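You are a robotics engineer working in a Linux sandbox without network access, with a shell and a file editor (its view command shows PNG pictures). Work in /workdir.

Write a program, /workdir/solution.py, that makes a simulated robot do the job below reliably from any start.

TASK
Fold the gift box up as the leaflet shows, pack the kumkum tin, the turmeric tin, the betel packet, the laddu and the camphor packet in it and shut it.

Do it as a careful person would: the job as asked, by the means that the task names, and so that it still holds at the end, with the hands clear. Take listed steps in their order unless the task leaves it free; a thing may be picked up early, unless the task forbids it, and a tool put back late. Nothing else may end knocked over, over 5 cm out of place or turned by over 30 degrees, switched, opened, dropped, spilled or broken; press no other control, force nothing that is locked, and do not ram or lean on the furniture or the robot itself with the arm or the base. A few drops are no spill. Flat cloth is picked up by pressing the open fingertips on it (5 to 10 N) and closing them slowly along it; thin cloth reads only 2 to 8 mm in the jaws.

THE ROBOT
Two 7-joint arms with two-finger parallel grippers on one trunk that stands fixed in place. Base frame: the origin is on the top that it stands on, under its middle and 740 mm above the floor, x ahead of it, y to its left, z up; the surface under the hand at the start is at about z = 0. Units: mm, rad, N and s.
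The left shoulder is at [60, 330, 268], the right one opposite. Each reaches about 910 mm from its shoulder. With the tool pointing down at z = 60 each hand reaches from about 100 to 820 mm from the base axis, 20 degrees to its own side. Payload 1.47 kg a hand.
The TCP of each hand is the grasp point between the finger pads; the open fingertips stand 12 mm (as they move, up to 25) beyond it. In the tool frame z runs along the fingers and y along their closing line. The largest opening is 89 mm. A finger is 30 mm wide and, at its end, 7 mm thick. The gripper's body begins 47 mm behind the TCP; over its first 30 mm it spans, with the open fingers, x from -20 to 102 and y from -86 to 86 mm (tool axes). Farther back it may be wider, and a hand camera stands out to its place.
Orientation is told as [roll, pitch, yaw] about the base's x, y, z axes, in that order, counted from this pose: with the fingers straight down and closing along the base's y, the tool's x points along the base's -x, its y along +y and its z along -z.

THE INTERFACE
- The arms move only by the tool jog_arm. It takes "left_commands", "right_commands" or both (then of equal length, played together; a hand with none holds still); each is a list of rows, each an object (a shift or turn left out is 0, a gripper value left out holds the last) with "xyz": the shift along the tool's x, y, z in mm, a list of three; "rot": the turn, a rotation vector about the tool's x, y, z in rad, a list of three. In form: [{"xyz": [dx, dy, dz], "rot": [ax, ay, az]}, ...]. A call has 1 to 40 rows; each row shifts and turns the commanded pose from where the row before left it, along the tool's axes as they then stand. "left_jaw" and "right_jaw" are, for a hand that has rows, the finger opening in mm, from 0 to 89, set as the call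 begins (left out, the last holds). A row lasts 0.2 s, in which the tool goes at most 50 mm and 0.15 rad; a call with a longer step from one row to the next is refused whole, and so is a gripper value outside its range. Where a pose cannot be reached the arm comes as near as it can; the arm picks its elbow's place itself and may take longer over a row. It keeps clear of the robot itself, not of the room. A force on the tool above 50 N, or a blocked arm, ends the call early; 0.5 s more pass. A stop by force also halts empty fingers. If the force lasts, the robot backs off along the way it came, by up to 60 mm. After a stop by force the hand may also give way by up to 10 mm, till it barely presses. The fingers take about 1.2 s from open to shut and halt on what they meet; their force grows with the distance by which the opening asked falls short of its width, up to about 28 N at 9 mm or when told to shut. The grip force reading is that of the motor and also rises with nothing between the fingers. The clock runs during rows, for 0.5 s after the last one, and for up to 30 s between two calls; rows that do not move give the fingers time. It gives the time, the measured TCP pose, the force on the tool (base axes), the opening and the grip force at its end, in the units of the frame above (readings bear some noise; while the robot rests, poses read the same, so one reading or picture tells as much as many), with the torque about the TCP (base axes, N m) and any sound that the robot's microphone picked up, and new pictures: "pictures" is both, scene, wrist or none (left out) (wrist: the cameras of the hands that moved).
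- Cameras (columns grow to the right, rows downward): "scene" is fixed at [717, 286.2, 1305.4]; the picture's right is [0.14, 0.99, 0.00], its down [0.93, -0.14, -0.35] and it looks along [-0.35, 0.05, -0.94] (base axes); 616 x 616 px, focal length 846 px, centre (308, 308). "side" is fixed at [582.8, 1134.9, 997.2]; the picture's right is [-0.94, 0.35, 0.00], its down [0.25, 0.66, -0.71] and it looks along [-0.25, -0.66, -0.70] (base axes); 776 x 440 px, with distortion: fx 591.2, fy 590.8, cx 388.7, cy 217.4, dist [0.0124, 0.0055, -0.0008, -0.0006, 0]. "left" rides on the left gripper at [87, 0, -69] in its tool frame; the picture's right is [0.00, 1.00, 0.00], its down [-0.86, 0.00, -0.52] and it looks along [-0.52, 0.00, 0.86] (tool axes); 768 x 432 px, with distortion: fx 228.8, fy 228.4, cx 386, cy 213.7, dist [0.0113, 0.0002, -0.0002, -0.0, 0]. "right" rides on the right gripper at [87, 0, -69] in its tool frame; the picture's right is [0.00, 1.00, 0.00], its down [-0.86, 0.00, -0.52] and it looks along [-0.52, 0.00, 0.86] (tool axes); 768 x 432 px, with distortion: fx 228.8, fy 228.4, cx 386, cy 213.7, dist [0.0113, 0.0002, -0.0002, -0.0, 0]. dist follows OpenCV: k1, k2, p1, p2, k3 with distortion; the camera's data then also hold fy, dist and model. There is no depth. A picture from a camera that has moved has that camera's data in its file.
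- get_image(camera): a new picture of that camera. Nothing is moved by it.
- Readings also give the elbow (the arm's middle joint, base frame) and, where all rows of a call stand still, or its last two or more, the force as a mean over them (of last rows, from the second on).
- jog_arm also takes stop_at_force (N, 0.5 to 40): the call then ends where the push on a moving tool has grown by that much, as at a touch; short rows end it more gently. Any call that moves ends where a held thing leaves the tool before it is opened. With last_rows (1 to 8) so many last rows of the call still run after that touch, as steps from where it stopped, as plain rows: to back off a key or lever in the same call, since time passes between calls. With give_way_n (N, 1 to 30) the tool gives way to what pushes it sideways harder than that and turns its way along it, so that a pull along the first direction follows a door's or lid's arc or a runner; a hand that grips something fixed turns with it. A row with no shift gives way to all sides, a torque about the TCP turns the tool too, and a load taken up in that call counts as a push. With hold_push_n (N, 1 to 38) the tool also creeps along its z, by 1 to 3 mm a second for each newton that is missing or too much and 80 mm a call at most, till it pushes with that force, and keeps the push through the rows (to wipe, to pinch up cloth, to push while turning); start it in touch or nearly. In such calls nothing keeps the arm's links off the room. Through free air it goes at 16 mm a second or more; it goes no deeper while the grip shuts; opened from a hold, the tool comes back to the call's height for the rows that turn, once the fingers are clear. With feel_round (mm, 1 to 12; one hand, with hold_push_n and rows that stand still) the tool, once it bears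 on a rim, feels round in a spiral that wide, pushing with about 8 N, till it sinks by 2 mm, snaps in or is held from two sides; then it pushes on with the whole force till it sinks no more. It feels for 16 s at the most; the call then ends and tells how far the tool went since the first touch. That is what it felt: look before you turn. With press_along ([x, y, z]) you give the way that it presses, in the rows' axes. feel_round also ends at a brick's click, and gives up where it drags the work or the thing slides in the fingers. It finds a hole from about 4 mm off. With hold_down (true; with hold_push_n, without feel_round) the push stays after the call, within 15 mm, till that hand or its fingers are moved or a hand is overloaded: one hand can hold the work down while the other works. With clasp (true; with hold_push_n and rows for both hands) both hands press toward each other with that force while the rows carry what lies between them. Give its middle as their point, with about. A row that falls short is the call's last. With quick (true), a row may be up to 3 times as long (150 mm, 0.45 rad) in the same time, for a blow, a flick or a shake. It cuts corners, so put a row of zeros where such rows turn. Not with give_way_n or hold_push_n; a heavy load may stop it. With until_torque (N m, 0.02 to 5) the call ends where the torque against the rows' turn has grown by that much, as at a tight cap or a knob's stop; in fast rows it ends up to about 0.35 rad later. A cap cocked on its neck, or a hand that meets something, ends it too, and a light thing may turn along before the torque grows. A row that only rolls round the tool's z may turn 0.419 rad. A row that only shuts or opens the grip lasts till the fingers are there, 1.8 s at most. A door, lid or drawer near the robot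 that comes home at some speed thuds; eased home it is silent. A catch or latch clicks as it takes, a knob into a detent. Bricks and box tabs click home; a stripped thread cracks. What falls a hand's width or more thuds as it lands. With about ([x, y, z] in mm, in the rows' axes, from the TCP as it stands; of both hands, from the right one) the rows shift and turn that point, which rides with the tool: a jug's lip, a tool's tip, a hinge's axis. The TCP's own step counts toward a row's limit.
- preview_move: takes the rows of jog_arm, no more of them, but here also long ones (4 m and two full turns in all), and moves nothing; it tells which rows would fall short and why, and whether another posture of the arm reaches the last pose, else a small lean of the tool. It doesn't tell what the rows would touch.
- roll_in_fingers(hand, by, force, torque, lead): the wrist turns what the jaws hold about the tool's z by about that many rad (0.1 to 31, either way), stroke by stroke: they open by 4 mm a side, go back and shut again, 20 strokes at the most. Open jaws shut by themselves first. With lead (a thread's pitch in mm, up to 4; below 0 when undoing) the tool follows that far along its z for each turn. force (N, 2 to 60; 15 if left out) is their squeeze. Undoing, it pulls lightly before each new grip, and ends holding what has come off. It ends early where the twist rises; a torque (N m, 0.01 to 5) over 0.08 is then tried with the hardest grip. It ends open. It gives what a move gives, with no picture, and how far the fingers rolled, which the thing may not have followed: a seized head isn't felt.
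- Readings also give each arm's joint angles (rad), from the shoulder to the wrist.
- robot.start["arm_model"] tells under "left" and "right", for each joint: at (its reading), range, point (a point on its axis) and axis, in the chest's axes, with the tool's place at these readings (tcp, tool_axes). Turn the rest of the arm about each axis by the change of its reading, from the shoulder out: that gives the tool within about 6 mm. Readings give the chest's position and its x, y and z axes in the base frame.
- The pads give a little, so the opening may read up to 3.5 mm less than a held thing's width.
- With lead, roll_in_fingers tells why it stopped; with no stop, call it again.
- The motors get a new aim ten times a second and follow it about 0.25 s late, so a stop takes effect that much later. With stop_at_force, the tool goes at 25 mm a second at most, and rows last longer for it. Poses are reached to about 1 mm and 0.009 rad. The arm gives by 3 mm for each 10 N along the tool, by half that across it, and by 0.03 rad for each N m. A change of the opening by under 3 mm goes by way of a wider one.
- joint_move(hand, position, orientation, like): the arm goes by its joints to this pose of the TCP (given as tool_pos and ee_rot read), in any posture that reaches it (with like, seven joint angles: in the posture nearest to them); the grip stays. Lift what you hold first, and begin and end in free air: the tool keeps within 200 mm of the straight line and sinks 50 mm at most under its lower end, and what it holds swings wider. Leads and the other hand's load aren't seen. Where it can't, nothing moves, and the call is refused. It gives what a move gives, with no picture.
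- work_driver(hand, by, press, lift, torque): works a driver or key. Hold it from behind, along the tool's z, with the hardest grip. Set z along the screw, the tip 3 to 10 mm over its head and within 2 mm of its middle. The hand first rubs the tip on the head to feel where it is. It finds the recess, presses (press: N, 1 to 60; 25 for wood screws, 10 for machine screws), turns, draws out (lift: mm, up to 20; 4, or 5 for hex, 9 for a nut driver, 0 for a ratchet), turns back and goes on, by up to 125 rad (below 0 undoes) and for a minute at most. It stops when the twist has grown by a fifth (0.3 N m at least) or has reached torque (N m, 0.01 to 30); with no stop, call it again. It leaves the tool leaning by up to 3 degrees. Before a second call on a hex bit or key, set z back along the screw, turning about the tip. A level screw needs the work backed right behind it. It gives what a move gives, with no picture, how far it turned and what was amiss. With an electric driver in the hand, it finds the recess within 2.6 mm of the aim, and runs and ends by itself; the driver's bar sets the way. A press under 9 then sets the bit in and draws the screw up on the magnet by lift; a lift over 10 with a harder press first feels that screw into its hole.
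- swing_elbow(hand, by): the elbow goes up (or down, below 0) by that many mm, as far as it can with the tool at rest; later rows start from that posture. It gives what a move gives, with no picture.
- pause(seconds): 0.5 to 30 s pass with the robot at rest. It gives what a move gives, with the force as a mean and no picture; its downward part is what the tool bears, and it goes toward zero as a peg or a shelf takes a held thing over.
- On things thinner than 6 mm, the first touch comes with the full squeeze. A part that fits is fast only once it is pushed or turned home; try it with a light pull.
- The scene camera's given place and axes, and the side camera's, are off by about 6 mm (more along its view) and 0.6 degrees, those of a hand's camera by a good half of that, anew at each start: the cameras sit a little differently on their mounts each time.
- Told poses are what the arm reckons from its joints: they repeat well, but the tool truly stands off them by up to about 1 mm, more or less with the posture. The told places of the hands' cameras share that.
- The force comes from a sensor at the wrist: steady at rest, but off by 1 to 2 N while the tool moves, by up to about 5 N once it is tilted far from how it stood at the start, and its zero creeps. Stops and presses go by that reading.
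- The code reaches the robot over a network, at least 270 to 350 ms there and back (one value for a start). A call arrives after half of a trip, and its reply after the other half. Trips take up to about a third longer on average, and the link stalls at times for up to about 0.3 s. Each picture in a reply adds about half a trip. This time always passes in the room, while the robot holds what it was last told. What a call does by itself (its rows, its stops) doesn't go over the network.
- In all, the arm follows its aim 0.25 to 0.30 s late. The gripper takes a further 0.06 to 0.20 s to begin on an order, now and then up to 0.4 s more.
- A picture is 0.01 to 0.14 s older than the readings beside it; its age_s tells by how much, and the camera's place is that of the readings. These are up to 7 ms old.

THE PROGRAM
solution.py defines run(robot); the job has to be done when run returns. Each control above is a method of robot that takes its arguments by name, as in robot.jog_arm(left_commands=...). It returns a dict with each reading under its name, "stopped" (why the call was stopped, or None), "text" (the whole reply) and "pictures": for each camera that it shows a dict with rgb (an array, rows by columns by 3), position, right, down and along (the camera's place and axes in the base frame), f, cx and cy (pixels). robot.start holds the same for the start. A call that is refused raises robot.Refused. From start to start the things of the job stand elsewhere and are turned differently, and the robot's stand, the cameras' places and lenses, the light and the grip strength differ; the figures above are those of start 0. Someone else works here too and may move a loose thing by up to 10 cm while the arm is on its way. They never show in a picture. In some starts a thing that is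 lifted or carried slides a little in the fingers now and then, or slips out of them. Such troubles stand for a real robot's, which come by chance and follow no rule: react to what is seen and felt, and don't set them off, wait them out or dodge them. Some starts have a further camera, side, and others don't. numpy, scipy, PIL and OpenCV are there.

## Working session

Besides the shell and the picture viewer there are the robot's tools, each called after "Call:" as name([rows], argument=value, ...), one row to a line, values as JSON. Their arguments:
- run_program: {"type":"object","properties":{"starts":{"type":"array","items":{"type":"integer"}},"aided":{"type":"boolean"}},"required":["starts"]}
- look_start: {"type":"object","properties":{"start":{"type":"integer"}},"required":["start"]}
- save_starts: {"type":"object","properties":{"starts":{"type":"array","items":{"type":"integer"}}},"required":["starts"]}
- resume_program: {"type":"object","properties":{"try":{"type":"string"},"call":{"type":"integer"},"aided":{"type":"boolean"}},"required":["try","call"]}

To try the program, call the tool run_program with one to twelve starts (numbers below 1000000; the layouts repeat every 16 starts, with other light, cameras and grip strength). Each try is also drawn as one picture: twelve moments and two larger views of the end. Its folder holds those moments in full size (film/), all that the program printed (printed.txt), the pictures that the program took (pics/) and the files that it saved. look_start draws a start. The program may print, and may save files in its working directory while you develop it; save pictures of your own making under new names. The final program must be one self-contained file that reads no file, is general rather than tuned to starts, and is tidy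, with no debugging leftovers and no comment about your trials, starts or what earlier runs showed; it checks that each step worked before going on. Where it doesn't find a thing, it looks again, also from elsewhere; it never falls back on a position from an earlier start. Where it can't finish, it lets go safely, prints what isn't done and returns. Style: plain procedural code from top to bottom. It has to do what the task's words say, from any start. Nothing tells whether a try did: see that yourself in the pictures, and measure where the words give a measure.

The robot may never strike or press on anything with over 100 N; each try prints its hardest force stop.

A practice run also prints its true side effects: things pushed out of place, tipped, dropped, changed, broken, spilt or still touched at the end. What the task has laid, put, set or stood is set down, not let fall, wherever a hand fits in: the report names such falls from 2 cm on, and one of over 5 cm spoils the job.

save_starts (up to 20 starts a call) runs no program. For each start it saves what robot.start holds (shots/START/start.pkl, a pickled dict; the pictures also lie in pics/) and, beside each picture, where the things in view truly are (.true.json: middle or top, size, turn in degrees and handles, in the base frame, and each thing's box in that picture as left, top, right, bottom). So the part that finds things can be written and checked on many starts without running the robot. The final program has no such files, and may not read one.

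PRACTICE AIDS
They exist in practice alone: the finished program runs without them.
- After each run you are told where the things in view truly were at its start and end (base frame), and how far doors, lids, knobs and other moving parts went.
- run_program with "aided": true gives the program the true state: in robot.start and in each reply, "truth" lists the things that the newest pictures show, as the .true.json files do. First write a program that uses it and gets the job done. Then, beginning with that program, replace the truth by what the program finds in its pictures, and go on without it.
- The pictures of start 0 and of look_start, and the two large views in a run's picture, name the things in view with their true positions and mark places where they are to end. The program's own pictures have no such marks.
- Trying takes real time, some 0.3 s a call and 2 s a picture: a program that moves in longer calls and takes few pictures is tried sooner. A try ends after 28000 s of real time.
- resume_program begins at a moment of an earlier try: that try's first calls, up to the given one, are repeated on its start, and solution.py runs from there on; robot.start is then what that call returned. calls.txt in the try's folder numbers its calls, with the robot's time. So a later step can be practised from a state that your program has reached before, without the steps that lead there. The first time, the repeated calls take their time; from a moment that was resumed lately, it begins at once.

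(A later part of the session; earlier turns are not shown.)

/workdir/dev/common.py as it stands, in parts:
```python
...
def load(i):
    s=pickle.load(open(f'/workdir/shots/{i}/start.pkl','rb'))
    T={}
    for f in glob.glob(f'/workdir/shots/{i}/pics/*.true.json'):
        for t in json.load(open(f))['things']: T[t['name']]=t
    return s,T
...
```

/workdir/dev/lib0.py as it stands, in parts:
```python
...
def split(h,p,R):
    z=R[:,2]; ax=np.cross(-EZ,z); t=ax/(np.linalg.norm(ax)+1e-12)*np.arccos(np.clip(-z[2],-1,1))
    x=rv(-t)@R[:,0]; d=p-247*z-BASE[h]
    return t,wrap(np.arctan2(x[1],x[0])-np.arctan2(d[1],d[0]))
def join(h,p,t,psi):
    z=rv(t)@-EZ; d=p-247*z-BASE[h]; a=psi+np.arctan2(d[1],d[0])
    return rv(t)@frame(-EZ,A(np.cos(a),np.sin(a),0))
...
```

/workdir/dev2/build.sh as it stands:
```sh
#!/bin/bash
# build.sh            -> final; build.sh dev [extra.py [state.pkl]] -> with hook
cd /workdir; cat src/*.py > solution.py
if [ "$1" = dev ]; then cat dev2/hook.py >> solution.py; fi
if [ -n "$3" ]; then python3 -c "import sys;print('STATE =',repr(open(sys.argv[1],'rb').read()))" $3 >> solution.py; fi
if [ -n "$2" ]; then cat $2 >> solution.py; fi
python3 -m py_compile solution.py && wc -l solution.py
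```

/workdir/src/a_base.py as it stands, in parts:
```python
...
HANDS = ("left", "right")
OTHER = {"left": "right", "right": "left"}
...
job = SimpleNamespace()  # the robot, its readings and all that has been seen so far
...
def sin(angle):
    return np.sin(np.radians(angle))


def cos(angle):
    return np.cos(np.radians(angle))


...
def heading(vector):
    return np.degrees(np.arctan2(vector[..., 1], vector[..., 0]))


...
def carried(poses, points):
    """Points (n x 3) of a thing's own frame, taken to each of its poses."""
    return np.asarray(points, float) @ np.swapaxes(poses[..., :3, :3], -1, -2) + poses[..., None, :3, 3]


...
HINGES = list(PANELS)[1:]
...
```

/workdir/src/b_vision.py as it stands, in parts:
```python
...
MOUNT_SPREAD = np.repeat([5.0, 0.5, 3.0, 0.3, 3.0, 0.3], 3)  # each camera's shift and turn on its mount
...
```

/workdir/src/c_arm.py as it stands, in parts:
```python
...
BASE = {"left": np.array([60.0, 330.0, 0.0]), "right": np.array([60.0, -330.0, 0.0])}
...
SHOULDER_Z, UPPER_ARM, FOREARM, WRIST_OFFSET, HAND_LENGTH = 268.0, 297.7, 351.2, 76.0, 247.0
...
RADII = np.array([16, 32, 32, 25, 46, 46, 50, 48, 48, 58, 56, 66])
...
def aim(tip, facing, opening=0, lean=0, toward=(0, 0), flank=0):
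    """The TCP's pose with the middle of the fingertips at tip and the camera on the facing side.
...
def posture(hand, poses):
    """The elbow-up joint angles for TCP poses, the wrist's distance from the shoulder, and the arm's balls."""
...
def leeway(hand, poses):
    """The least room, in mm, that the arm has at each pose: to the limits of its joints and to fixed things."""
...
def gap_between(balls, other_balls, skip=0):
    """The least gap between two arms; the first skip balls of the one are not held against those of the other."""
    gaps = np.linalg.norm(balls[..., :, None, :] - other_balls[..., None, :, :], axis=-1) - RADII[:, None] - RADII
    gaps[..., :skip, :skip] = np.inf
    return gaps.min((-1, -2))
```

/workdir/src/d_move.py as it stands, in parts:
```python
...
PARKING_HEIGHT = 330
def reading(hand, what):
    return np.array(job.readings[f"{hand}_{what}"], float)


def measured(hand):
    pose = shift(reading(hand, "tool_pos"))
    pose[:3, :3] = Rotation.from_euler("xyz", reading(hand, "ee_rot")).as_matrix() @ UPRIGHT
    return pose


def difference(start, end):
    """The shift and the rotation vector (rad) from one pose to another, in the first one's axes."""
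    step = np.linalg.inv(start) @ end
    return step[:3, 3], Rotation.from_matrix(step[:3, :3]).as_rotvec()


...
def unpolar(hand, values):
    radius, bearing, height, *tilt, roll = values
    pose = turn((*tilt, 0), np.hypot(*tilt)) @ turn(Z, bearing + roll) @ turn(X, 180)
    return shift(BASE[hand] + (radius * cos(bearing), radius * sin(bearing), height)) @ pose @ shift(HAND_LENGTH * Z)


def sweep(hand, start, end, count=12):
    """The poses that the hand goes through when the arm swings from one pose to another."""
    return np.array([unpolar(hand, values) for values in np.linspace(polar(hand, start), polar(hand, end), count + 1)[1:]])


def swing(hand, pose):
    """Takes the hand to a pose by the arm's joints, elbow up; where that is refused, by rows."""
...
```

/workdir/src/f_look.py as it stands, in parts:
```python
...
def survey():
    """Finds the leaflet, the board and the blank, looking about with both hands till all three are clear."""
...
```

```bash
cd /workdir; python3 - <<'E'
import pickle,numpy as np
np.set_printoptions(precision=1,suppress=True)
s=pickle.load(open('shots/0/start.pkl','rb'))
m=s['arm_model']
for h in ('left','right'):
    print(h); print(np.degrees(m[h]['range']).tolist()); print(np.degrees(m[h]['at'])); print(np.array(m[h]['point']))
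E
grep -n -B3 -A12 preview dev/e8.py | head -60
cat > dev2/p1.py <<'E'
def rows_to(start, poses):
    steps = [difference(a, b) for a, b in zip([start] + poses, poses)]
    return [{"xyz": o.tolist(), "rot": r.tolist()} for o, r in steps]
def main(robot):
    job.robot, job.readings = robot, dict(robot.start)
    job.aims = {hand: measured(hand) for hand in HANDS}
    job.spot=None
    out=[]
    for radius, bearing in ((330, 30), (250, 30), (330, 75), (330,0)):
        swing("left", unpolar("left", (radius, bearing, PARKING_HEIGHT + HAND_LENGTH, 0, 0, 0)))
        print("left joints", np.degrees(reading("left", "joint angles")), "elbow", reading("left","elbow"), "model", posture("left", job.aims["left"])[2][-5:].tolist())
        for z in (150, 20):
          for ang in (-60, -30):
            for facing in ((1,0),):
                d = np.array([cos(ang), sin(ang), 0])
                poses = [aim(BASE["left"] + d * r + Z * z, facing) for r in range(260, 90, -10)]
                r = robot.preview_move(right_commands=rows_to(job.aims["right"], poses))
                if not out: print(r.keys()); print(r["text"])
                out.append(1)
                print(radius, bearing, z, ang, facing, "|", r["text"][:330].replace("\n", " "))
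                print("    model", leeway("right", np.array(poses)).round().astype(int), gap_between(posture("right", np.array(poses))[2], posture("left", job.aims["left"])[2]).round().astype(int))
E
dev2/build.sh dev dev2/p1.py
```

```text
left
[[-175.00021824019274, 175.00021824019274], [-115.9998892865962, 118.0000849493979], [-175.00021824019274, 175.00021824019274], [-3.0000070153049903, 181.0002322708027], [-175.00021824019274, 175.00021824019274], [-94.99984017946129, 178.00022525549772], [-175.00021824019274, 175.00021824019274]]
[-58.4 -30.4  26.4 123.   13.   84.8 143.5]
[[ 60.  330.    0. ]
 [ 60.  330.    0. ]
 [-17.5 203.8 252.9]
 [ 23.6 226.1 276.6]
 [313.9 418.7 320.8]
 [313.9 418.7 320.8]
 [374.9 463.9 223.8]]
right
[[-175.00021824019274, 175.00021824019274], [-115.9998892865962, 118.0000849493979], [-175.00021824019274, 175.00021824019274], [-3.0000070153049903, 181.0002322708027], [-175.00021824019274, 175.00021824019274], [-94.99984017946129, 178.00022525549772], [-175.00021824019274, 175.00021824019274]]
[  28.5   12.7   14.3  100.6   -3.4   67.1 -136.2]
[[  60.  -330.     0. ]
 [  60.  -330.     0. ]
 [ 116.8 -299.2  285.8]
 [ 154.2 -264.1  274.6]
 [ 407.   -28.5  212.4]
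 [ 407.   -28.5  212.4]
 [ 461.9   24.1  115.3]]
2-    init(robot)
3-    def pv(h,poses):
4-        rows,_=rows_to(h,poses,4000,10)
5:        r=robot.preview_move(**{h+'_commands':rows})
6-        return r
7-    def V(yaw): return rz(np.radians(yaw))@DOWN
8-    t0=time.time()
9-    jm('right',A(400,-500,250),V(90))
10-    jm('left',A(350,100,150),V(-90))
11-    r=pv('left',[(A(350,100,30),V(-90)),(A(200,0,30),V(-90))]+[(A(x,0,30),V(-90)) for x in range(160,20,-20)])
12-    print({k:v for k,v in r.items() if k!='text'}); print(r['text'])
13-    for name,c,d,yaw in (('own front',A(60,330,30),A(1,0,0),-90),('own front cam out',A(60,330,30),A(1,0,0),180),('own inner',A(60,330,30),A(0.5,-.866,0),-150),('other',A(60,-330,30),A(0.707,0.707,0),-90),('other',A(60,-330,30),A(0.707,0.707,0),0)):
14-        r=pv('left',[(c+d*350+A(0,0,100),V((yaw-90)/2 if yaw<180 else -135))]+[(c+d*k,V(yaw)) for k in range(300,80,-20)])
15-        print(name,'rows 2.. = 300,280..',r['text'][-700:])
16-    jm('right',A(350,-100,60),V(90))
17-    for yaw in (-90,0):
1548 solution.py
```

Call:
run_program(starts=[3], aided=true)

```text
start 3: the program crashed; ended at 2 s after 1 calls; force stops 1, the hardest at 58 N; side effects: none; picture: runs/080_start3/film.png
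truly, at the start (base frame, mm): gift box middle [503.0, -683.0, 2.0], turned -18.0 degrees; kumkum tin middle [337.0, -252.0, 19.0], turned -122.0 degrees; gift box inside top [503.0, -681.0, 3.0], turned -18.0 degrees; turmeric tin middle [314.0, -331.0, 19.0], turned -118.0 degrees; betel packet middle [483.0, -306.0, 19.0], turned -110.0 degrees; laddu middle [397.0, -318.0, 24.0], turned -114.0 degrees; camphor packet middle [455.0, -389.0, 19.0], turned -106.0 degrees; gift box left back ear middle [410.0, -559.0, 2.0], turned to 0.0 degrees (shut 90.0, open 0.0); gift box left lid wing middle [448.0, -478.0, 2.0], turned to 0.0 degrees (shut 90.0, open 0.0); gift box left side middle [382.0, -643.0, 2.0], turned to 0.0 degrees (shut 90.0, open 0.0); purple felt board middle [397.0, -318.0, 5.0], turned -112.0 degrees; gift box back wall middle [530.0, -598.0, 2.0], turned to -0.0 degrees (shut 90.0, open 0.0); gift box lid middle [557.0, -517.0, 2.0], turned to -0.0 degrees (shut 90.0, open 0.0); gift box lid flap middle [582.0, -441.0, 2.0], turned to -0.0 degrees (shut 90.0, open 0.0); gift box left front ear middle [354.0, -729.0, 2.0], turned to -0.0 degrees (shut 90.0, open 0.0); gift box front wall middle [475.0, -768.0, 2.0], turned to -0.0 degrees (shut 90.0, open 0.0)
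truly, at the end (base frame, mm): gift box middle [503.0, -683.0, 2.0], turned -18.0 degrees; kumkum tin middle [337.0, -252.0, 19.0], turned -122.0 degrees; gift box inside top [503.0, -681.0, 3.0], turned -18.0 degrees; turmeric tin middle [314.0, -331.0, 19.0], turned -118.0 degrees; betel packet middle [483.0, -306.0, 19.0], turned -110.0 degrees; laddu middle [397.0, -318.0, 24.0], turned -114.0 degrees; camphor packet middle [455.0, -389.0, 19.0], turned -106.0 degrees; gift box left back ear middle [410.0, -559.0, 2.0], turned to 0.0 degrees (shut 90.0, open 0.0); gift box left lid wing middle [448.0, -478.0, 2.0], turned to 0.0 degrees (shut 90.0, open 0.0); gift box left side middle [382.0, -643.0, 2.0], turned to 0.0 degrees (shut 90.0, open 0.0); purple felt board middle [397.0, -318.0, 5.0], turned -112.0 degrees; gift box back wall middle [530.0, -598.0, 2.0], turned to -0.0 degrees (shut 90.0, open 0.0); gift box lid middle [557.0, -517.0, 2.0], turned to -0.0 degrees (shut 90.0, open 0.0); gift box lid flap middle [582.0, -441.0, 2.0], turned to -0.0 degrees (shut 90.0, open 0.0); gift box left front ear middle [354.0, -729.0, 2.0], turned to -0.0 degrees (shut 90.0, open 0.0); gift box front wall middle [475.0, -768.0, 2.0], turned to -0.0 degrees (shut 90.0, open 0.0)
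truly, parts that move: gift box left back ear turns from 90 (shut) to 0 (open) degrees: 0 at the start, 0 to 0 on the way, 0 at the end; gift box left lid wing turns from 90 (shut) to 0 (open) degrees: 0 at the start, 0 to 0 on the way, 0 at the end; gift box left side turns from 90 (shut) to 0 (open) degrees: 0 at the start, 0 to 0 on the way, 0 at the end; gift box back wall turns from 90 (shut) to 0 (open) degrees: -0 at the start, -0 to -0 on the way, -0 at the end; gift box lid turns from 90 (shut) to 0 (open) degrees: -0 at the start, -0 to -0 on the way, -0 at the end; gift box lid flap turns from 90 (shut) to 0 (open) degrees: -0 at the start, -0 to -0 on the way, -0 at the end; gift box left front ear turns from 90 (shut) to 0 (open) degrees: -0 at the start, -0 to -0 on the way, -0 at the end; gift box front wall turns from 90 (shut) to 0 (open) degrees: -0 at the start, -0 to -0 on the way, -0 at the end
  1 2s l main/swing tip [464.6 222.4 314.4] F [-0.7 -0.5 -0.1] w 88.8 g 0.2 stopped (left hand): the force on the tool passed its limit 
END 1 2s
Traceback (most recent call last):
  File "solution.py", line 1523, in run
    try: (main if "main" in globals() else _run)(Spy(robot))
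         ~~~~~~~~~~~~~~~~~~~~~~~~~~~~~~~~~~~~~~~^^^^^^^^^^^^
  File "solution.py", line 1537, in main
    swing("left", unpolar("left", (radius, bearing, PARKING_HEIGHT + HAND_LENGTH, 0, 0, 0)))
    ~~~~~^^^^^^^^^^^^^^^^^^^^^^^^^^^^^^^^^^^^^^^^^^^^^^^^^^^^^^^^^^^^^^^^^^^^^^^^^^^^^^^^^^^
  File "solution.py", line 625, in swing
    raise Stuck(f"the {hand} arm stopped on its way: {reply['stopped']}")
<run_path>.Stuck: the left arm stopped on its way: stopped (left hand): the force on the tool passed its limit at 58 N (the readings are from after the stop); the commanded pose is now the measured one
```

Call:
run_program(starts=[0], aided=true)

```text
start 0: the program crashed; ended at 4 s after 2 calls; force stops 0; side effects: none; picture: runs/081_start0/film.png
truly, at the start (base frame, mm): gift box middle [175.0, 240.0, 2.0], turned -132.0 degrees; kumkum tin middle [404.0, 382.0, 19.0], turned -67.0 degrees; gift box inside top [177.0, 239.0, 3.0], turned -132.0 degrees; turmeric tin middle [456.0, 318.0, 19.0], turned -63.0 degrees; betel packet middle [533.0, 470.0, 19.0], turned -55.0 degrees; laddu middle [493.0, 392.0, 24.0], turned -59.0 degrees; camphor packet middle [584.0, 399.0, 19.0], turned -51.0 degrees; gift box leaflet middle [451.0, -33.0, 133.0], turned -132.0 degrees; gift box lid flap middle [365.0, 71.0, 2.0], turned to 0.0 degrees (shut 90.0, open 0.0); gift box lid middle [305.0, 124.0, 2.0], turned to -0.0 degrees (shut 90.0, open 0.0); gift box left lid wing middle [385.0, 209.0, 2.0], turned to 0.0 degrees (shut 90.0, open 0.0); gift box right lid wing middle [230.0, 36.0, 2.0], turned to 0.0 degrees (shut 90.0, open 0.0); gift box back wall middle [242.0, 180.0, 2.0], turned to -0.0 degrees (shut 90.0, open 0.0); purple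 felt board middle [493.0, 392.0, 5.0], turned -57.0 degrees; gift box left back ear middle [327.0, 275.0, 2.0], turned to 0.0 degrees (shut 90.0, open 0.0); gift box left side middle [260.0, 335.0, 2.0], turned to 0.0 degrees (shut 90.0, open 0.0)
truly, at the end (base frame, mm): gift box middle [175.0, 240.0, 2.0], turned -132.0 degrees; kumkum tin middle [404.0, 382.0, 19.0], turned -67.0 degrees; gift box inside top [177.0, 239.0, 3.0], turned -132.0 degrees; turmeric tin middle [456.0, 318.0, 19.0], turned -63.0 degrees; betel packet middle [533.0, 470.0, 19.0], turned -55.0 degrees; laddu middle [493.0, 392.0, 24.0], turned -59.0 degrees; camphor packet middle [584.0, 399.0, 19.0], turned -51.0 degrees; gift box leaflet middle [451.0, -33.0, 133.0], turned -132.0 degrees; gift box lid flap middle [365.0, 71.0, 2.0], turned to 0.0 degrees (shut 90.0, open 0.0); gift box lid middle [305.0, 124.0, 2.0], turned to -0.0 degrees (shut 90.0, open 0.0); gift box left lid wing middle [385.0, 209.0, 2.0], turned to 0.0 degrees (shut 90.0, open 0.0); gift box right lid wing middle [230.0, 36.0, 2.0], turned to 0.0 degrees (shut 90.0, open 0.0); gift box back wall middle [242.0, 180.0, 2.0], turned to -0.0 degrees (shut 90.0, open 0.0); gift box left back ear middle [327.0, 275.0, 2.0], turned to 0.0 degrees (shut 90.0, open 0.0); purple felt board middle [493.0, 392.0, 5.0], turned -57.0 degrees; gift box left side middle [260.0, 335.0, 2.0], turned to 0.0 degrees (shut 90.0, open 0.0)
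truly, parts that move: gift box lid flap turns from 90 (shut) to 0 (open) degrees: 0 at the start, 0 to 0 on the way, 0 at the end; gift box lid turns from 90 (shut) to 0 (open) degrees: -0 at the start, -0 to -0 on the way, -0 at the end; gift box left lid wing turns from 90 (shut) to 0 (open) degrees: 0 at the start, 0 to 0 on the way, 0 at the end; gift box right lid wing turns from 90 (shut) to 0 (open) degrees: 0 at the start, 0 to 0 on the way, 0 at the end; gift box back wall turns from 90 (shut) to 0 (open) degrees: -0 at the start, -0 to -0 on the way, -0 at the end; gift box left back ear turns from 90 (shut) to 0 (open) degrees: 0 at the start, 0 to 0 on the way, 0 at the end; gift box left side turns from 90 (shut) to 0 (open) degrees: 0 at the start, 0 to 0 on the way, 0 at the end
  1 4s l main/swing tip [345.8 494.8 317.7] F [-0.2  0.3  0.2] w 88.8 g 0.1 
left joints [-29.  -29.1  -0.8 127.5  -0.3  81.6   0.2] elbow [-25. 284. 550.] model [[279.97045260735854, 456.99999999613317, 577.0], [134.28805412682857, 372.89022803740124, 601.5394587101543], [-23.26063748409439, 281.92944854719866, 549.7484309249885], [18.369681257952806, 305.9647242735993, 408.87421546249425], [60.0, 330.0, 268.0]]
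dict_keys(['stopped', 'text', 'right hand would fall short', 'truth', 'pictures'])
right hand would fall short: row 8, 9, 10, 11, 12, 13, 14, 15, 16, 17 (row 8: the arm would meet the other arm; short by 5.0 mm and 0.0 rad; no clear posture reaches the last pose from here)
330 30 150 -60 (1, 0) | right hand would fall short: row 8, 9, 10, 11, 12, 13, 14, 15, 16, 17 (row 8: the arm would meet the other arm; short by 5.0 mm and 0.0 rad; no clear posture reaches the last pose from here)
END 2 4s
Traceback (most recent call last):
  File "solution.py", line 1523, in run
    try: (main if "main" in globals() else _run)(Spy(robot))
         ~~~~~~~~~~~~~~~~~~~~~~~~~~~~~~~~~~~~~~~^^^^^^^^^^^^
  File "solution.py", line 1548, in main
    print("    model", leeway("right", np.array(poses)).round().astype(int), gap_between(posture("right", np.array(poses))[2], posture("left", job.aims["left"])[2]).round().astype(int))
                       ~~~~~~^^^^^^^^^^^^^^^^^^^^^^^^^^
  File "solution.py", line 481, in leeway
    u, v, z = np.moveaxis((balls - job.leaflet[:3, 3]) @ job.leaflet[:3, :3], -1, 0)
                                   ^^^^^^^^^^^
AttributeError: 'types.SimpleNamespace' object has no attribute 'leaflet'
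```

View /workdir/runs/080_start3/film.png

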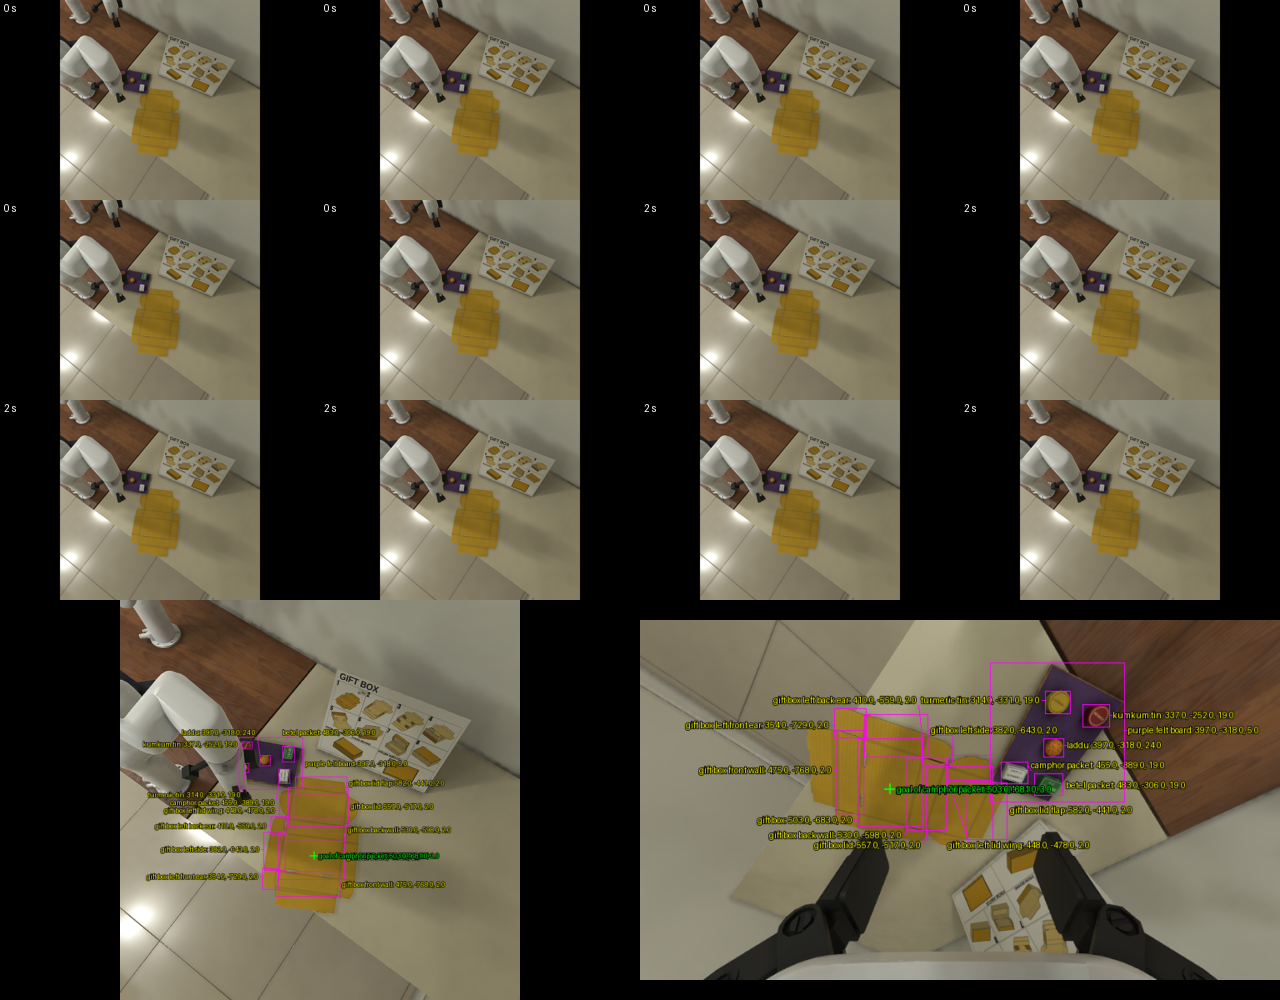

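```bash
cd /workdir; cat > dev2/p1.py <<'E'
import re
def rows_to(start, poses):
    steps = [difference(a, b) for a, b in zip([start] + poses, poses)]
    return [{"xyz": o.tolist(), "rot": r.tolist()} for o, r in steps]
def main(robot):
    job.robot, job.readings = robot, dict(robot.start)
    job.aims = {hand: measured(hand) for hand in HANDS}
    job.mounts, job.mount_weight, job.untried_cameras = np.zeros(len(MOUNT_SPREAD)), np.diag(MOUNT_SPREAD ** -2.0), set(HANDS)
    job.spot, job.folds = None, dict.fromkeys(HINGES, 0.0)
    survey()
    rng = np.random.default_rng(1); out=[]
    def probe(hand, poses, kind):
        try: r = robot.preview_move(**{hand + "_commands": rows_to(job.aims[hand], list(poses))})
        except robot.Refused as e: return
        out.append(dict(hand=hand, poses=np.array(poses), other=job.aims[OTHER[hand]], text=r["text"], kind=kind))
    swing("right", unpolar("right", (330, 55, PARKING_HEIGHT + HAND_LENGTH, 0, 0, 0)))
    for radius, bearing, h in ((330, 30, 330), (250, 30, 330), (330, 70, 330), (400, 45, 200), (330, 0, 330), (330, 10, 130)):
        swing("left", unpolar("left", (radius, bearing, h + HAND_LENGTH, 0, 0, 0)))
        for k in range(22):
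            z, ang, roll = rng.choice([10, 60, 150, 250]), rng.uniform(-90, 0), rng.uniform(-140, 140)
            lean, tw = rng.choice([0, 0, 20, 35]), rng.uniform(0, 360)
            d = np.array([cos(ang), sin(ang), 0]); f = heading(BASE["left"] + d * 200 - BASE["right"]) + roll
            poses = [aim(BASE["left"] + d * r + Z * z, (cos(f), sin(f)), 0, lean, (cos(tw), sin(tw))) for r in range(400, 80, -10)]
            probe("right", list(sweep("right", job.aims["right"], poses[0], 5)) + poses[1:], "other")
    swing("right", unpolar("right", (330, 0, PARKING_HEIGHT + HAND_LENGTH, 0, 0, 0)))
    swing("left", unpolar("left", (330, 0, PARKING_HEIGHT + HAND_LENGTH, 0, 0, 0)))
    for k in range(130):
        z, ang, roll = rng.choice([10, 40, 100, 180]), rng.uniform(-20, 40), rng.uniform(-160, 160)
        lean, tw = rng.choice([0, 20, 35, 45, 55]), rng.uniform(0, 360)
        d = np.array([cos(ang), sin(ang), 0]); f = ang + roll
        poses = [aim(BASE["left"] + d * r + Z * z, (cos(f), sin(f)), 0, lean, (cos(tw), sin(tw))) for r in range(480, 100, -12)]
        probe("left", list(sweep("left", job.aims["left"], poses[0], 6)) + poses[1:], "own")
    pickle.dump(out, open("probe.pkl", "wb"))
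E
dev2/build.sh dev dev2/p1.py
```

```text
1560 solution.py
```

Call:
run_program(starts=[0])

```text
start 0: the program crashed; ended at 68 s after 140 calls; force stops 1, the hardest at 70 N; side effects: none; picture: runs/082_start0/film.png
truly, at the start (base frame, mm): gift box middle [175.0, 240.0, 2.0], turned -132.0 degrees; kumkum tin middle [404.0, 382.0, 19.0], turned -67.0 degrees; gift box inside top [177.0, 239.0, 3.0], turned -132.0 degrees; turmeric tin middle [456.0, 318.0, 19.0], turned -63.0 degrees; betel packet middle [533.0, 470.0, 19.0], turned -55.0 degrees; laddu middle [493.0, 392.0, 24.0], turned -59.0 degrees; camphor packet middle [584.0, 399.0, 19.0], turned -51.0 degrees; gift box leaflet middle [451.0, -33.0, 133.0], turned -132.0 degrees; gift box lid flap middle [365.0, 71.0, 2.0], turned to 0.0 degrees (shut 90.0, open 0.0); gift box lid middle [305.0, 124.0, 2.0], turned to -0.0 degrees (shut 90.0, open 0.0); gift box left lid wing middle [385.0, 209.0, 2.0], turned to 0.0 degrees (shut 90.0, open 0.0); gift box right lid wing middle [230.0, 36.0, 2.0], turned to 0.0 degrees (shut 90.0, open 0.0); gift box back wall middle [242.0, 180.0, 2.0], turned to -0.0 degrees (shut 90.0, open 0.0); purple felt board middle [493.0, 392.0, 5.0], turned -57.0 degrees; gift box left back ear middle [327.0, 275.0, 2.0], turned to 0.0 degrees (shut 90.0, open 0.0); gift box left side middle [260.0, 335.0, 2.0], turned to 0.0 degrees (shut 90.0, open 0.0)
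truly, at the end (base frame, mm): gift box middle [175.0, 240.0, 2.0], turned -132.0 degrees; kumkum tin middle [404.0, 382.0, 19.0], turned -67.0 degrees; gift box inside top [177.0, 239.0, 3.0], turned -132.0 degrees; turmeric tin middle [456.0, 318.0, 19.0], turned -63.0 degrees; betel packet middle [533.0, 470.0, 19.0], turned -55.0 degrees; laddu middle [493.0, 392.0, 24.0], turned -59.0 degrees; camphor packet middle [584.0, 399.0, 19.0], turned -51.0 degrees; purple felt board middle [493.0, 392.0, 5.0], turned -57.0 degrees; gift box left back ear middle [327.0, 275.0, 2.0], turned to 0.0 degrees (shut 90.0, open 0.0); gift box left side middle [260.0, 335.0, 2.0], turned to 0.0 degrees (shut 90.0, open 0.0); gift box left lid wing middle [385.0, 209.0, 2.0], turned to 0.0 degrees (shut 90.0, open 0.0); gift box left front ear middle [193.0, 395.0, 2.0], turned to -0.0 degrees (shut 90.0, open 0.0); gift box back wall middle [242.0, 180.0, 2.0], turned to -0.0 degrees (shut 90.0, open 0.0); gift box lid middle [305.0, 124.0, 2.0], turned to -0.0 degrees (shut 90.0, open 0.0); gift box front wall middle [108.0, 300.0, 2.0], turned to -0.0 degrees (shut 90.0, open 0.0); gift box wall top middle [87.0, 319.0, 2.0], turned to -0.0 degrees (shut 90.0, open 0.0)
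truly, parts that move: gift box lid flap turns from 90 (shut) to 0 (open) degrees: 0 at the start, 0 to 0 on the way, 0 at the end; gift box lid turns from 90 (shut) to 0 (open) degrees: -0 at the start, -0 to -0 on the way, -0 at the end; gift box left lid wing turns from 90 (shut) to 0 (open) degrees: 0 at the start, 0 to 0 on the way, 0 at the end; gift box right lid wing turns from 90 (shut) to 0 (open) degrees: 0 at the start, 0 to 0 on the way, 0 at the end; gift box back wall turns from 90 (shut) to 0 (open) degrees: -0 at the start, -0 to -0 on the way, -0 at the end; gift box left back ear turns from 90 (shut) to 0 (open) degrees: 0 at the start, 0 to 0 on the way, 0 at the end; gift box left side turns from 90 (shut) to 0 (open) degrees: 0 at the start, 0 to 0 on the way, 0 at the end; gift box right back ear turns from 90 (shut) to 0 (open) degrees: 0 at the start, 0 to 0 on the way, 0 at the end
LOOK 0 ['s', 'l', 'r'] [176.7 237.8 228. ]  share 0.95 hits 192 cpu 1.7 
ROOM [455.9 -33.6 228. ] 225.0 [499.  388.2 123. ] [176.7 237.8 228. ]
  1 7s r main/swing tip [172.6 253.  317.8] F [ 0.1 -0.1  0.3] w 88.8 g 0.1 
  2 11s l main/swing tip [-304.6  -46.4  317.5] F [ 0.4 -0.2 -0.3] w 88.8 g 0.1 
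  25 20s l main/swing tip [-228.1  -70.7  317.9] F [ 0.1 -0.   0.2] w 88.8 g 0.1 
  48 30s l main/swing tip [-296.9 -271.   317.5] F [ 0.1 -0.4  0. ] w 88.8 g 0.1 
  71 39s l main/swing tip [-390.2 -126.   187.8] F [-0.1 -0.3  0.4] w 88.8 g 0.1 
  94 48s l main/swing tip [-210.3   97.9  318.4] F [ 0.1 -0.7  0.3] w 88.8 g 0.0 
  117 58s l main/swing tip [-251.    55.7  118.3] F [ 0.4 -0.3 -0.2] w 88.8 g 0.1 
  140 67s r main/swing tip [261.6 516.7 314.9] F [ 2.8  0.5 -1.9] w 87.6 g 0.1 stopped (right hand): the force on the tool passed its limit
END 140 67s
Traceback (most recent call last):
  File "solution.py", line 1523, in run
    try: (main if "main" in globals() else _run)(Spy(robot))
         ~~~~~~~~~~~~~~~~~~~~~~~~~~~~~~~~~~~~~~~^^^^^^^^^^^^
  File "solution.py", line 1552, in main
    swing("right", unpolar("right", (330, 0, PARKING_HEIGHT + HAND_LENGTH, 0, 0, 0)))
    ~~~~~^^^^^^^^^^^^^^^^^^^^^^^^^^^^^^^^^^^^^^^^^^^^^^^^^^^^^^^^^^^^^^^^^^^^^^^^^^^^
  File "solution.py", line 625, in swing
    raise Stuck(f"the {hand} arm stopped on its way: {reply['stopped']}")
<run_path>.Stuck: the right arm stopped on its way: stopped (right hand): the force on the tool passed its limit at 70 N (the readings are from after the stop); the commanded pose is now the measured one
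```

```bash
cd /workdir; python3 - <<'E'
s=open('dev2/p1.py').read()
s=s.replace('''    swing("right", unpolar("right", (330, 0, PARKING_HEIGHT + HAND_LENGTH, 0, 0, 0)))\n''','''    pickle.dump(out, open("probe.pkl", "wb"))\n''')
s=s.replace('def main(robot):','''_swing = swing
def swing(hand, pose):
    room = leeway(hand, sweep(hand, job.aims[hand], pose)).min(); print("room", room); assert room > -10
    _swing(hand, pose)
def main(robot):''')
open('dev2/p1.py','w').write(s)
E
dev2/build.sh dev dev2/p1.py
```

```text
1564 solution.py
```

Call:
run_program(starts=[0], aided=true)

```text
start 0: the program ran to its end; ended at 112 s after 270 calls; force stops 0; side effects: none; picture: runs/083_start0/film.png
truly, at the start (base frame, mm): gift box middle [175.0, 240.0, 2.0], turned -132.0 degrees; kumkum tin middle [404.0, 382.0, 19.0], turned -67.0 degrees; gift box inside top [177.0, 239.0, 3.0], turned -132.0 degrees; turmeric tin middle [456.0, 318.0, 19.0], turned -63.0 degrees; betel packet middle [533.0, 470.0, 19.0], turned -55.0 degrees; laddu middle [493.0, 392.0, 24.0], turned -59.0 degrees; camphor packet middle [584.0, 399.0, 19.0], turned -51.0 degrees; gift box leaflet middle [451.0, -33.0, 133.0], turned -132.0 degrees; gift box lid flap middle [365.0, 71.0, 2.0], turned to 0.0 degrees (shut 90.0, open 0.0); gift box lid middle [305.0, 124.0, 2.0], turned to -0.0 degrees (shut 90.0, open 0.0); gift box left lid wing middle [385.0, 209.0, 2.0], turned to 0.0 degrees (shut 90.0, open 0.0); gift box right lid wing middle [230.0, 36.0, 2.0], turned to 0.0 degrees (shut 90.0, open 0.0); gift box back wall middle [242.0, 180.0, 2.0], turned to -0.0 degrees (shut 90.0, open 0.0); purple felt board middle [493.0, 392.0, 5.0], turned -57.0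 degrees; gift box left back ear middle [327.0, 275.0, 2.0], turned to 0.0 degrees (shut 90.0, open 0.0); gift box left side middle [260.0, 335.0, 2.0], turned to 0.0 degrees (shut 90.0, open 0.0)
truly, at the end (base frame, mm): gift box middle [175.0, 240.0, 2.0], turned -132.0 degrees; kumkum tin middle [404.0, 382.0, 19.0], turned -67.0 degrees; gift box inside top [177.0, 239.0, 3.0], turned -132.0 degrees; turmeric tin middle [456.0, 318.0, 19.0], turned -63.0 degrees; betel packet middle [533.0, 470.0, 19.0], turned -55.0 degrees; laddu middle [493.0, 392.0, 24.0], turned -59.0 degrees; camphor packet middle [584.0, 399.0, 19.0], turned -51.0 degrees; gift box leaflet middle [451.0, -33.0, 133.0], turned -132.0 degrees; gift box left back ear middle [327.0, 275.0, 2.0], turned to 0.0 degrees (shut 90.0, open 0.0); gift box right lid wing middle [230.0, 36.0, 2.0], turned to 0.0 degrees (shut 90.0, open 0.0); purple felt board middle [493.0, 392.0, 5.0], turned -57.0 degrees; gift box left lid wing middle [385.0, 209.0, 2.0], turned to 0.0 degrees (shut 90.0, open 0.0); gift box left side middle [260.0, 335.0, 2.0], turned to 0.0 degrees (shut 90.0, open 0.0); gift box right back ear middle [157.0, 86.0, 2.0], turned to 0.0 degrees (shut 90.0, open 0.0); gift box lid flap middle [365.0, 71.0, 2.0], turned to 0.0 degrees (shut 90.0, open 0.0); gift box lid middle [305.0, 124.0, 2.0], turned to -0.0 degrees (shut 90.0, open 0.0)
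truly, parts that move: gift box lid flap turns from 90 (shut) to 0 (open) degrees: 0 at the start, 0 to 0 on the way, 0 at the end; gift box lid turns from 90 (shut) to 0 (open) degrees: -0 at the start, -0 to -0 on the way, -0 at the end; gift box left lid wing turns from 90 (shut) to 0 (open) degrees: 0 at the start, 0 to 0 on the way, 0 at the end; gift box right lid wing turns from 90 (shut) to 0 (open) degrees: 0 at the start, 0 to 0 on the way, 0 at the end; gift box back wall turns from 90 (shut) to 0 (open) degrees: -0 at the start, -0 to -0 on the way, -0 at the end; gift box left back ear turns from 90 (shut) to 0 (open) degrees: 0 at the start, 0 to 0 on the way, 0 at the end; gift box left side turns from 90 (shut) to 0 (open) degrees: 0 at the start, 0 to 0 on the way, 0 at the end; gift box right back ear turns from 90 (shut) to 0 (open) degrees: 0 at the start, 0 to 0 on the way, 0 at the end
LOOK 0 ['s', 'l', 'r'] [176.7 237.8 228. ] err [0.5 2.7 0. ] share 0.95 hits 192 cpu 1.3 
ROOM [455.9 -33.6 228. ] 225.0 [499.  388.2 123. ] [176.7 237.8 228. ]
room 53.8508140717058
  1 7s r swing/swing tip [172.8 253.1 317.4] F [-0.1 -0.2  0. ] w 88.8 g 0.1 
room 84.33243701281546
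  2 11s l swing/swing tip [-304.6  -46.2  317.3] F [ 0.3 -0.1 -0.1] w 88.8 g 0.1 
room 132.00000000000003
  25 20s l swing/swing tip [-228.1  -71.4  317.2] F [-0.1 -0.1  0. ] w 88.8 g 0.0 
room 107.76211659430149
  48 30s l swing/swing tip [-296.9 -271.1  317.9] F [-0.2 -0.4  0.1] w 88.8 g 0.0 
room 126.97050397390629
  71 39s l swing/swing tip [-390.1 -126.   188.5] F [-0.  -0.4 -0.3] w 88.8 g 0.1 
room 182.68109598035517
  94 48s l swing/swing tip [-210.3   97.8  317.8] F [ 0.2 -0.7  0.1] w 88.8 g 0.0 
room 151.40007239381106
  117 58s l swing/swing tip [-250.6   55.3  117.8] F [ 0.3 -0.3  0.2] w 88.8 g 0.1 
room 158.38685771861634
  140 67s l swing/swing tip [-211.3   98.1  318.2] F [ 0.  -0.5  0. ] w 88.8 g 0.0 
END 270 67s
```

```bash
cd /workdir; cat > dev2/an1.py <<'E'
import pickle,re,glob,collections
exec("".join(open(f).read() for f in sorted(glob.glob('src/*.py'))))
np.set_printoptions(precision=0,suppress=True,linewidth=200)
out=pickle.load(open('runs/083_start0/probe.pkl','rb'))
C=collections.Counter(); recs=[]
for o in out:
    m=re.search(r"fall short: row ([\d, ]+) \(row (\d+): ([^;]+);",o['text'])
    if not m: C[o['kind'],'ok']+=1; continue
    k=int(m.group(2))-1; why=m.group(3)[:40]; C[o['kind'],why]+=1
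    recs.append((o,k,why))
for k,v in sorted(C.items()): print(k,v)
names="tip fl fr cam h110 h180 h247 wrist fore elbow upper shoulder".split()
print("--- other arm")
rows=[]
for o,k,why in recs:
    if 'other arm' in why and k>0:
        b=posture(o['hand'],o['poses'][k])[2]; ob=posture(OTHER[o['hand']],o['other'])[2]
        g=np.linalg.norm(b[:,None]-ob[None],axis=-1)-RADII[:,None]-RADII
        i,j=np.unravel_index(g.argmin(),g.shape)
        ped=(np.linalg.norm(b[:,:2]-BASE[OTHER[o['hand']]][:2],axis=-1)-75-RADII)
        rows.append((min(g.min(),ped.min()),"%d gap %.0f %s-%s  ped %.0f %s z%.0f"%(k,g.min(),names[i],names[j],ped.min(),names[ped.argmin()],b[ped.argmin(),2])))
rows.sort(); print(np.array([r[0] for r in rows]))
for r in rows[-22:]: print(r[1])
print("--- own")
rows=[]
for o,k,why in recs:
    if o['kind']=='own' and 'other arm' not in why and k>0:
        j,span,b=posture(o['hand'],o['poses'][k])
        own=np.linalg.norm(b[:6,:2]-BASE[o['hand']][:2],axis=-1)-RADII[:6]-72
        lim=[640 - span, span - 125, 3 * (172 - np.abs(j[6])), 3 * (160 - np.abs(j[4])),3 * (j[5] + 10), 3 * (165 - j[5]),own.min()]
        rows.append((min(lim),"%.0f %d %s | span %.0f own %.0f %s z%.0f j %s"%(min(lim),k,why,span,own.min(),names[own.argmin()],b[own.argmin(),2],j)))
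rows.sort(); print(np.array([r[0] for r in rows]))
for r in rows[-25:]: print(r[1])
E
python3 dev2/an1.py
```

```text
('other', 'joint 2, 4 at its end (1 is at the shoul') 1
('other', 'ok') 1
('other', 'the arm is stretched') 17
('other', 'the arm would meet the other arm') 94
('other', "the arm would meet the robot's body") 19
('own', 'joint 1 at its end (1 is at the shoulder') 1
('own', 'joint 2, 4 at its end (1 is at the shoul') 4
('own', 'joint 4 at its end (1 is at the shoulder') 15
('own', 'joint 4, 7 at its end (1 is at the shoul') 2
('own', 'ok') 27
('own', 'the arm is stretched') 1
('own', 'the arm would meet the other arm') 1
('own', "the arm would meet the robot's body") 79
--- other arm
[-36. -33. -24. -21. -20. -20. -17. -16. -15. -14. -14. -14. -11. -10. -10. -10.  -9.  -7.  -7.  -6.  -5.  -5.  -3.  -2.  -1.  -0.   0.   1.   1.   1.   5.   6.   7.   8.   8.   9.  10.  10.  11.
  11.  12.  12.  13.  13.  14.  14.  14.  14.  15.  16.  17.  19.  20.  23.  24.  25.  25.  27.  28.  30.  30.  30.  31.  32.  35.  35.  35.  37.  39.  39.  40.  40.  43.  44.  45.  45.  45.  45.
  45.  45.  46.  46.  47.  47.  49.  50.  51.  52.  55.  55.  62.  67.  71.  71.  79.]
24 gap 59 h247-shoulder  ped 44 h247 z315
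29 gap 58 fr-shoulder  ped 45 fr z232
27 gap 55 h247-shoulder  ped 45 h247 z281
27 gap 58 h180-shoulder  ped 45 h247 z331
27 gap 69 h247-elbow  ped 45 h247 z521
27 gap 58 h180-shoulder  ped 45 h247 z331
25 gap 59 fr-shoulder  ped 45 fr z229
22 gap 64 h247-upper  ped 46 h247 z405
26 gap 58 fl-shoulder  ped 46 fl z236
25 gap 68 fl-shoulder  ped 47 fl z329
25 gap 62 fr-shoulder  ped 47 fr z308
26 gap 63 fr-shoulder  ped 49 fr z229
25 gap 74 fr-shoulder  ped 50 cam z346
20 gap 51 h247-elbow  ped 56 h247 z505
29 gap 64 fl-shoulder  ped 52 fl z238
27 gap 79 fr-shoulder  ped 55 fr z339
26 gap 65 h247-shoulder  ped 55 h247 z281
25 gap 76 fr-shoulder  ped 62 fr z229
25 gap 78 fr-shoulder  ped 67 fr z238
21 gap 86 fr-shoulder  ped 71 fr z315
22 gap 91 fr-shoulder  ped 71 fr z329
5 gap 79 fore-cam  ped 410 h247 z202
--- own
[-84. -57. -56. -55. -53. -41. -36. -36. -36. -34. -34. -34. -34. -34. -34. -32. -28. -27. -25. -22. -20. -20. -19. -19. -17. -17. -16. -15. -15. -14. -13. -13. -13. -13. -13. -13. -12. -12. -12.
 -11. -10.  -9.  -8.  -8.  -8.  -8.  -6.  -5.  -5.  -5.  -5.  -5.  -5.  -5.  -5.  -5.  -4.  -4.  -4.  -3.  -2.  -1.  -1.  -1.  -1.  -0.  -0.   0.   0.   1.   1.   2.   2.   3.   3.   3.   3.   3.
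   4.   4.   5.   5.   5.   6.   6.   7.   8.  10.  11.  14.  15.  16.  18.  18.  20.  23.  25.  28.  29.  32.  38.  74.]
3 35 the arm would meet the robot's body | span 129 own 3 fr z91 j [-46. -33.  -0. 182.  11.  50.  45.]
4 35 the arm would meet the robot's body | span 156 own 4 fr z73 j [ 56. -18.  -0. 177. -26.  53. 169.]
4 35 the arm would meet the robot's body | span 151 own 4 fr z129 j [ 18. -38.  -0. 178.   0.  60.  87.]
5 35 the arm would meet the robot's body | span 149 own 5 fl z129 j [-10. -39.  -0. 178.   3.  60. -80.]
5 25 the arm would meet the robot's body | span 130 own 48 cam z44 j [-14. -23.  -0. 182.  91.  28.  58.]
5 25 the arm would meet the robot's body | span 130 own 15 h180 z177 j [ -24.  -25.   -0.  182. -137.   15.   75.]
6 31 the arm would meet the robot's body | span 180 own 6 fr z243 j [-79. -71.  -0. 172.  31.  96.  57.]
6 36 the arm would meet the robot's body | span 139 own 6 cam z152 j [-18. -43.  -0. 180.  -1.  63. 137.]
7 35 the arm would meet the robot's body | span 228 own 7 fl z163 j [ -80.  -15.   -0.  163.   21.   84. -135.]
8 36 the arm would meet the robot's body | span 221 own 8 fl z89 j [ 56.   7.   0. 164. -25.  63. -81.]
10 32 the arm would meet the robot's body | span 200 own 10 fl z259 j [-18. -74.  -0. 168.   0.  86. -86.]
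11 32 the arm would meet the robot's body | span 176 own 11 fr z70 j [ 11.  -7.  -0. 173. -41.  55. 158.]
14 30 the arm would meet the robot's body | span 150 own 14 h110 z257 j [ 49. -65.  -0. 178. -40. 106.  59.]
15 36 the arm would meet the robot's body | span 213 own 15 fr z179 j [ 17. -32.  -0. 166.  -8.  81. 135.]
16 35 the arm would meet the robot's body | span 216 own 16 fr z118 j [  3.  -9.  -0. 165. -19.  67. 122.]
18 36 the arm would meet the robot's body | span 202 own 18 fl z167 j [  6. -35.  -0. 168. -11.  81. -20.]
18 34 the arm would meet the robot's body | span 234 own 18 fl z93 j [ 52.   1.   0. 162. -25.  70. -23.]
20 30 the arm would meet the robot's body | span 157 own 20 fl z26 j [ 67.  -1.  -0. 176. -60.  57.  54.]
23 28 joint 1 at its end (1 is at the shoulder | span 165 own 23 cam z134 j [  63.  -10.   -0.  175.  -57.   62. -141.]
25 35 the arm would meet the robot's body | span 212 own 25 fr z128 j [-10. -16.  -0. 166.   6.  64.  80.]
28 36 the arm would meet the robot's body | span 236 own 28 fr z126 j [  9.  -6.  -0. 161.  -9.  69.  82.]
29 36 the arm would meet the robot's body | span 243 own 29 fr z125 j [-11.  -4.  -0. 160.   4.  69.  76.]
32 36 the arm would meet the robot's body | span 245 own 32 tip z22 j [ 17.   3.   0. 160.  -2.  62. -58.]
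38 22 the arm would meet the robot's body | span 163 own 53 h180 z127 j [-34.  -1.  -0. 175. 102.  54.  27.]
74 15 the arm would meet the robot's body | span 199 own 110 h180 z245 j [ -19.  -25.   -0.  168. -116.   16. -100.]
```

```bash
cd /workdir; cat >> dev2/an1.py <<'E'
from scipy.optimize import least_squares
data=[(o,k,why) for o,k,why in recs if k>6 and ('meet' in why)]
B=[(posture(o['hand'],o['poses'][k-1:k+1])[2],posture(OTHER[o['hand']],o['other']),o['hand'],o['poses'][k-1:k+1]) for o,k,why in data]
def model(p,b,ot,hand,poses):
    R=np.array([p[0],p[1],p[1],p[2],p[3],p[3],p[4],p[4],48,58,56,66]); 
    b=b.copy(); b[:,1:3]=carried(poses,[(0,p[9],p[10]),(0,-p[9],p[10])])
    own=(np.linalg.norm(b[:,:7,:2]-BASE[hand][:2],axis=-1)-R[:7]-72)[:,:6].min(1)
    oth=(np.linalg.norm(b[:,:,:2]-BASE[OTHER[hand]][:2],axis=-1)-R-72).min(1)
    pole=(np.linalg.norm(b[:,:,:2],axis=-1)-R-p[8]).min(1)
    Ro=R.copy(); Ro[-1]=p[5]; Ro[-2]=p[6]; Ro[-3]=p[7]
    g=(np.linalg.norm(b[:,:,None]-ot[2],axis=-1)-R[:,None]-Ro).min((1,2))
    return np.min([own,oth,pole,g],0)
def res(p):
    return np.array([model(p,*x).mean() for x in B])
p0=np.array([16,32,25,46,50,100,56,58,62,42,-55.])
f=least_squares(lambda p:np.append(res(p),(p-p0)*0.1),p0,loss='soft_l1',f_scale=5)
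print(f.x); r=res(f.x)
for kind in ('own','other'):
    print(kind,np.sort([x for x,(o,k,w) in zip(r,data) if o['kind']==kind]))
E
python3 dev2/an1.py | tail -8
```

```text
74 15 the arm would meet the robot's body | span 199 own 110 h180 z245 j [ -19.  -25.   -0.  168. -116.   16. -100.]
[ 22.  32.  20.  58.  48. 111.  56.  58.  27.  46. -27.]
own [-27. -16. -14. -14. -13. -13. -13. -12. -11. -11.  -9.  -9.  -9.  -9.  -8.  -8.  -7.  -7.  -7.  -7.  -6.  -6.  -6.  -5.  -5.  -5.  -5.  -5.  -4.  -4.  -4.  -4.  -4.  -3.  -3.  -3.  -3.  -2.  -2.
  -1.   2.   2.   2.   2.   2.   3.   3.   4.   4.   5.   5.   6.   6.   6.   6.   6.   6.   8.   8.   8.   9.  10.  12.  12.  12.  12.  12.  14.  17.  18.  20.  33.  36.  43.  46.  46.  46.  69.
 103.]
other [-65. -45. -44. -44. -44. -44. -42. -41. -35. -31. -30. -27. -24. -24. -24. -23. -23. -21. -17. -17. -17. -16. -16. -15. -15. -14. -14. -13. -13. -13. -11. -11. -10.  -9.  -8.  -8.  -7.  -6.  -5.
  -5.  -5.  -5.  -5.  -5.  -4.  -4.  -4.  -4.  -4.  -4.  -3.  -3.  -2.  -2.  -0.   1.   1.   1.   1.   2.   3.   3.   4.   4.   4.   4.   5.   5.   6.   6.   6.   6.   6.   6.   6.   6.   6.   6.
   6.   7.   7.   9.  10.  10.  10.  10.  12.  13.  13.  14.  14.  14.  14.  15.  16.  16.  17.  17.  20.  22.  22.  23.  23.  24.  25.  27.  34.  39.  39.]
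```

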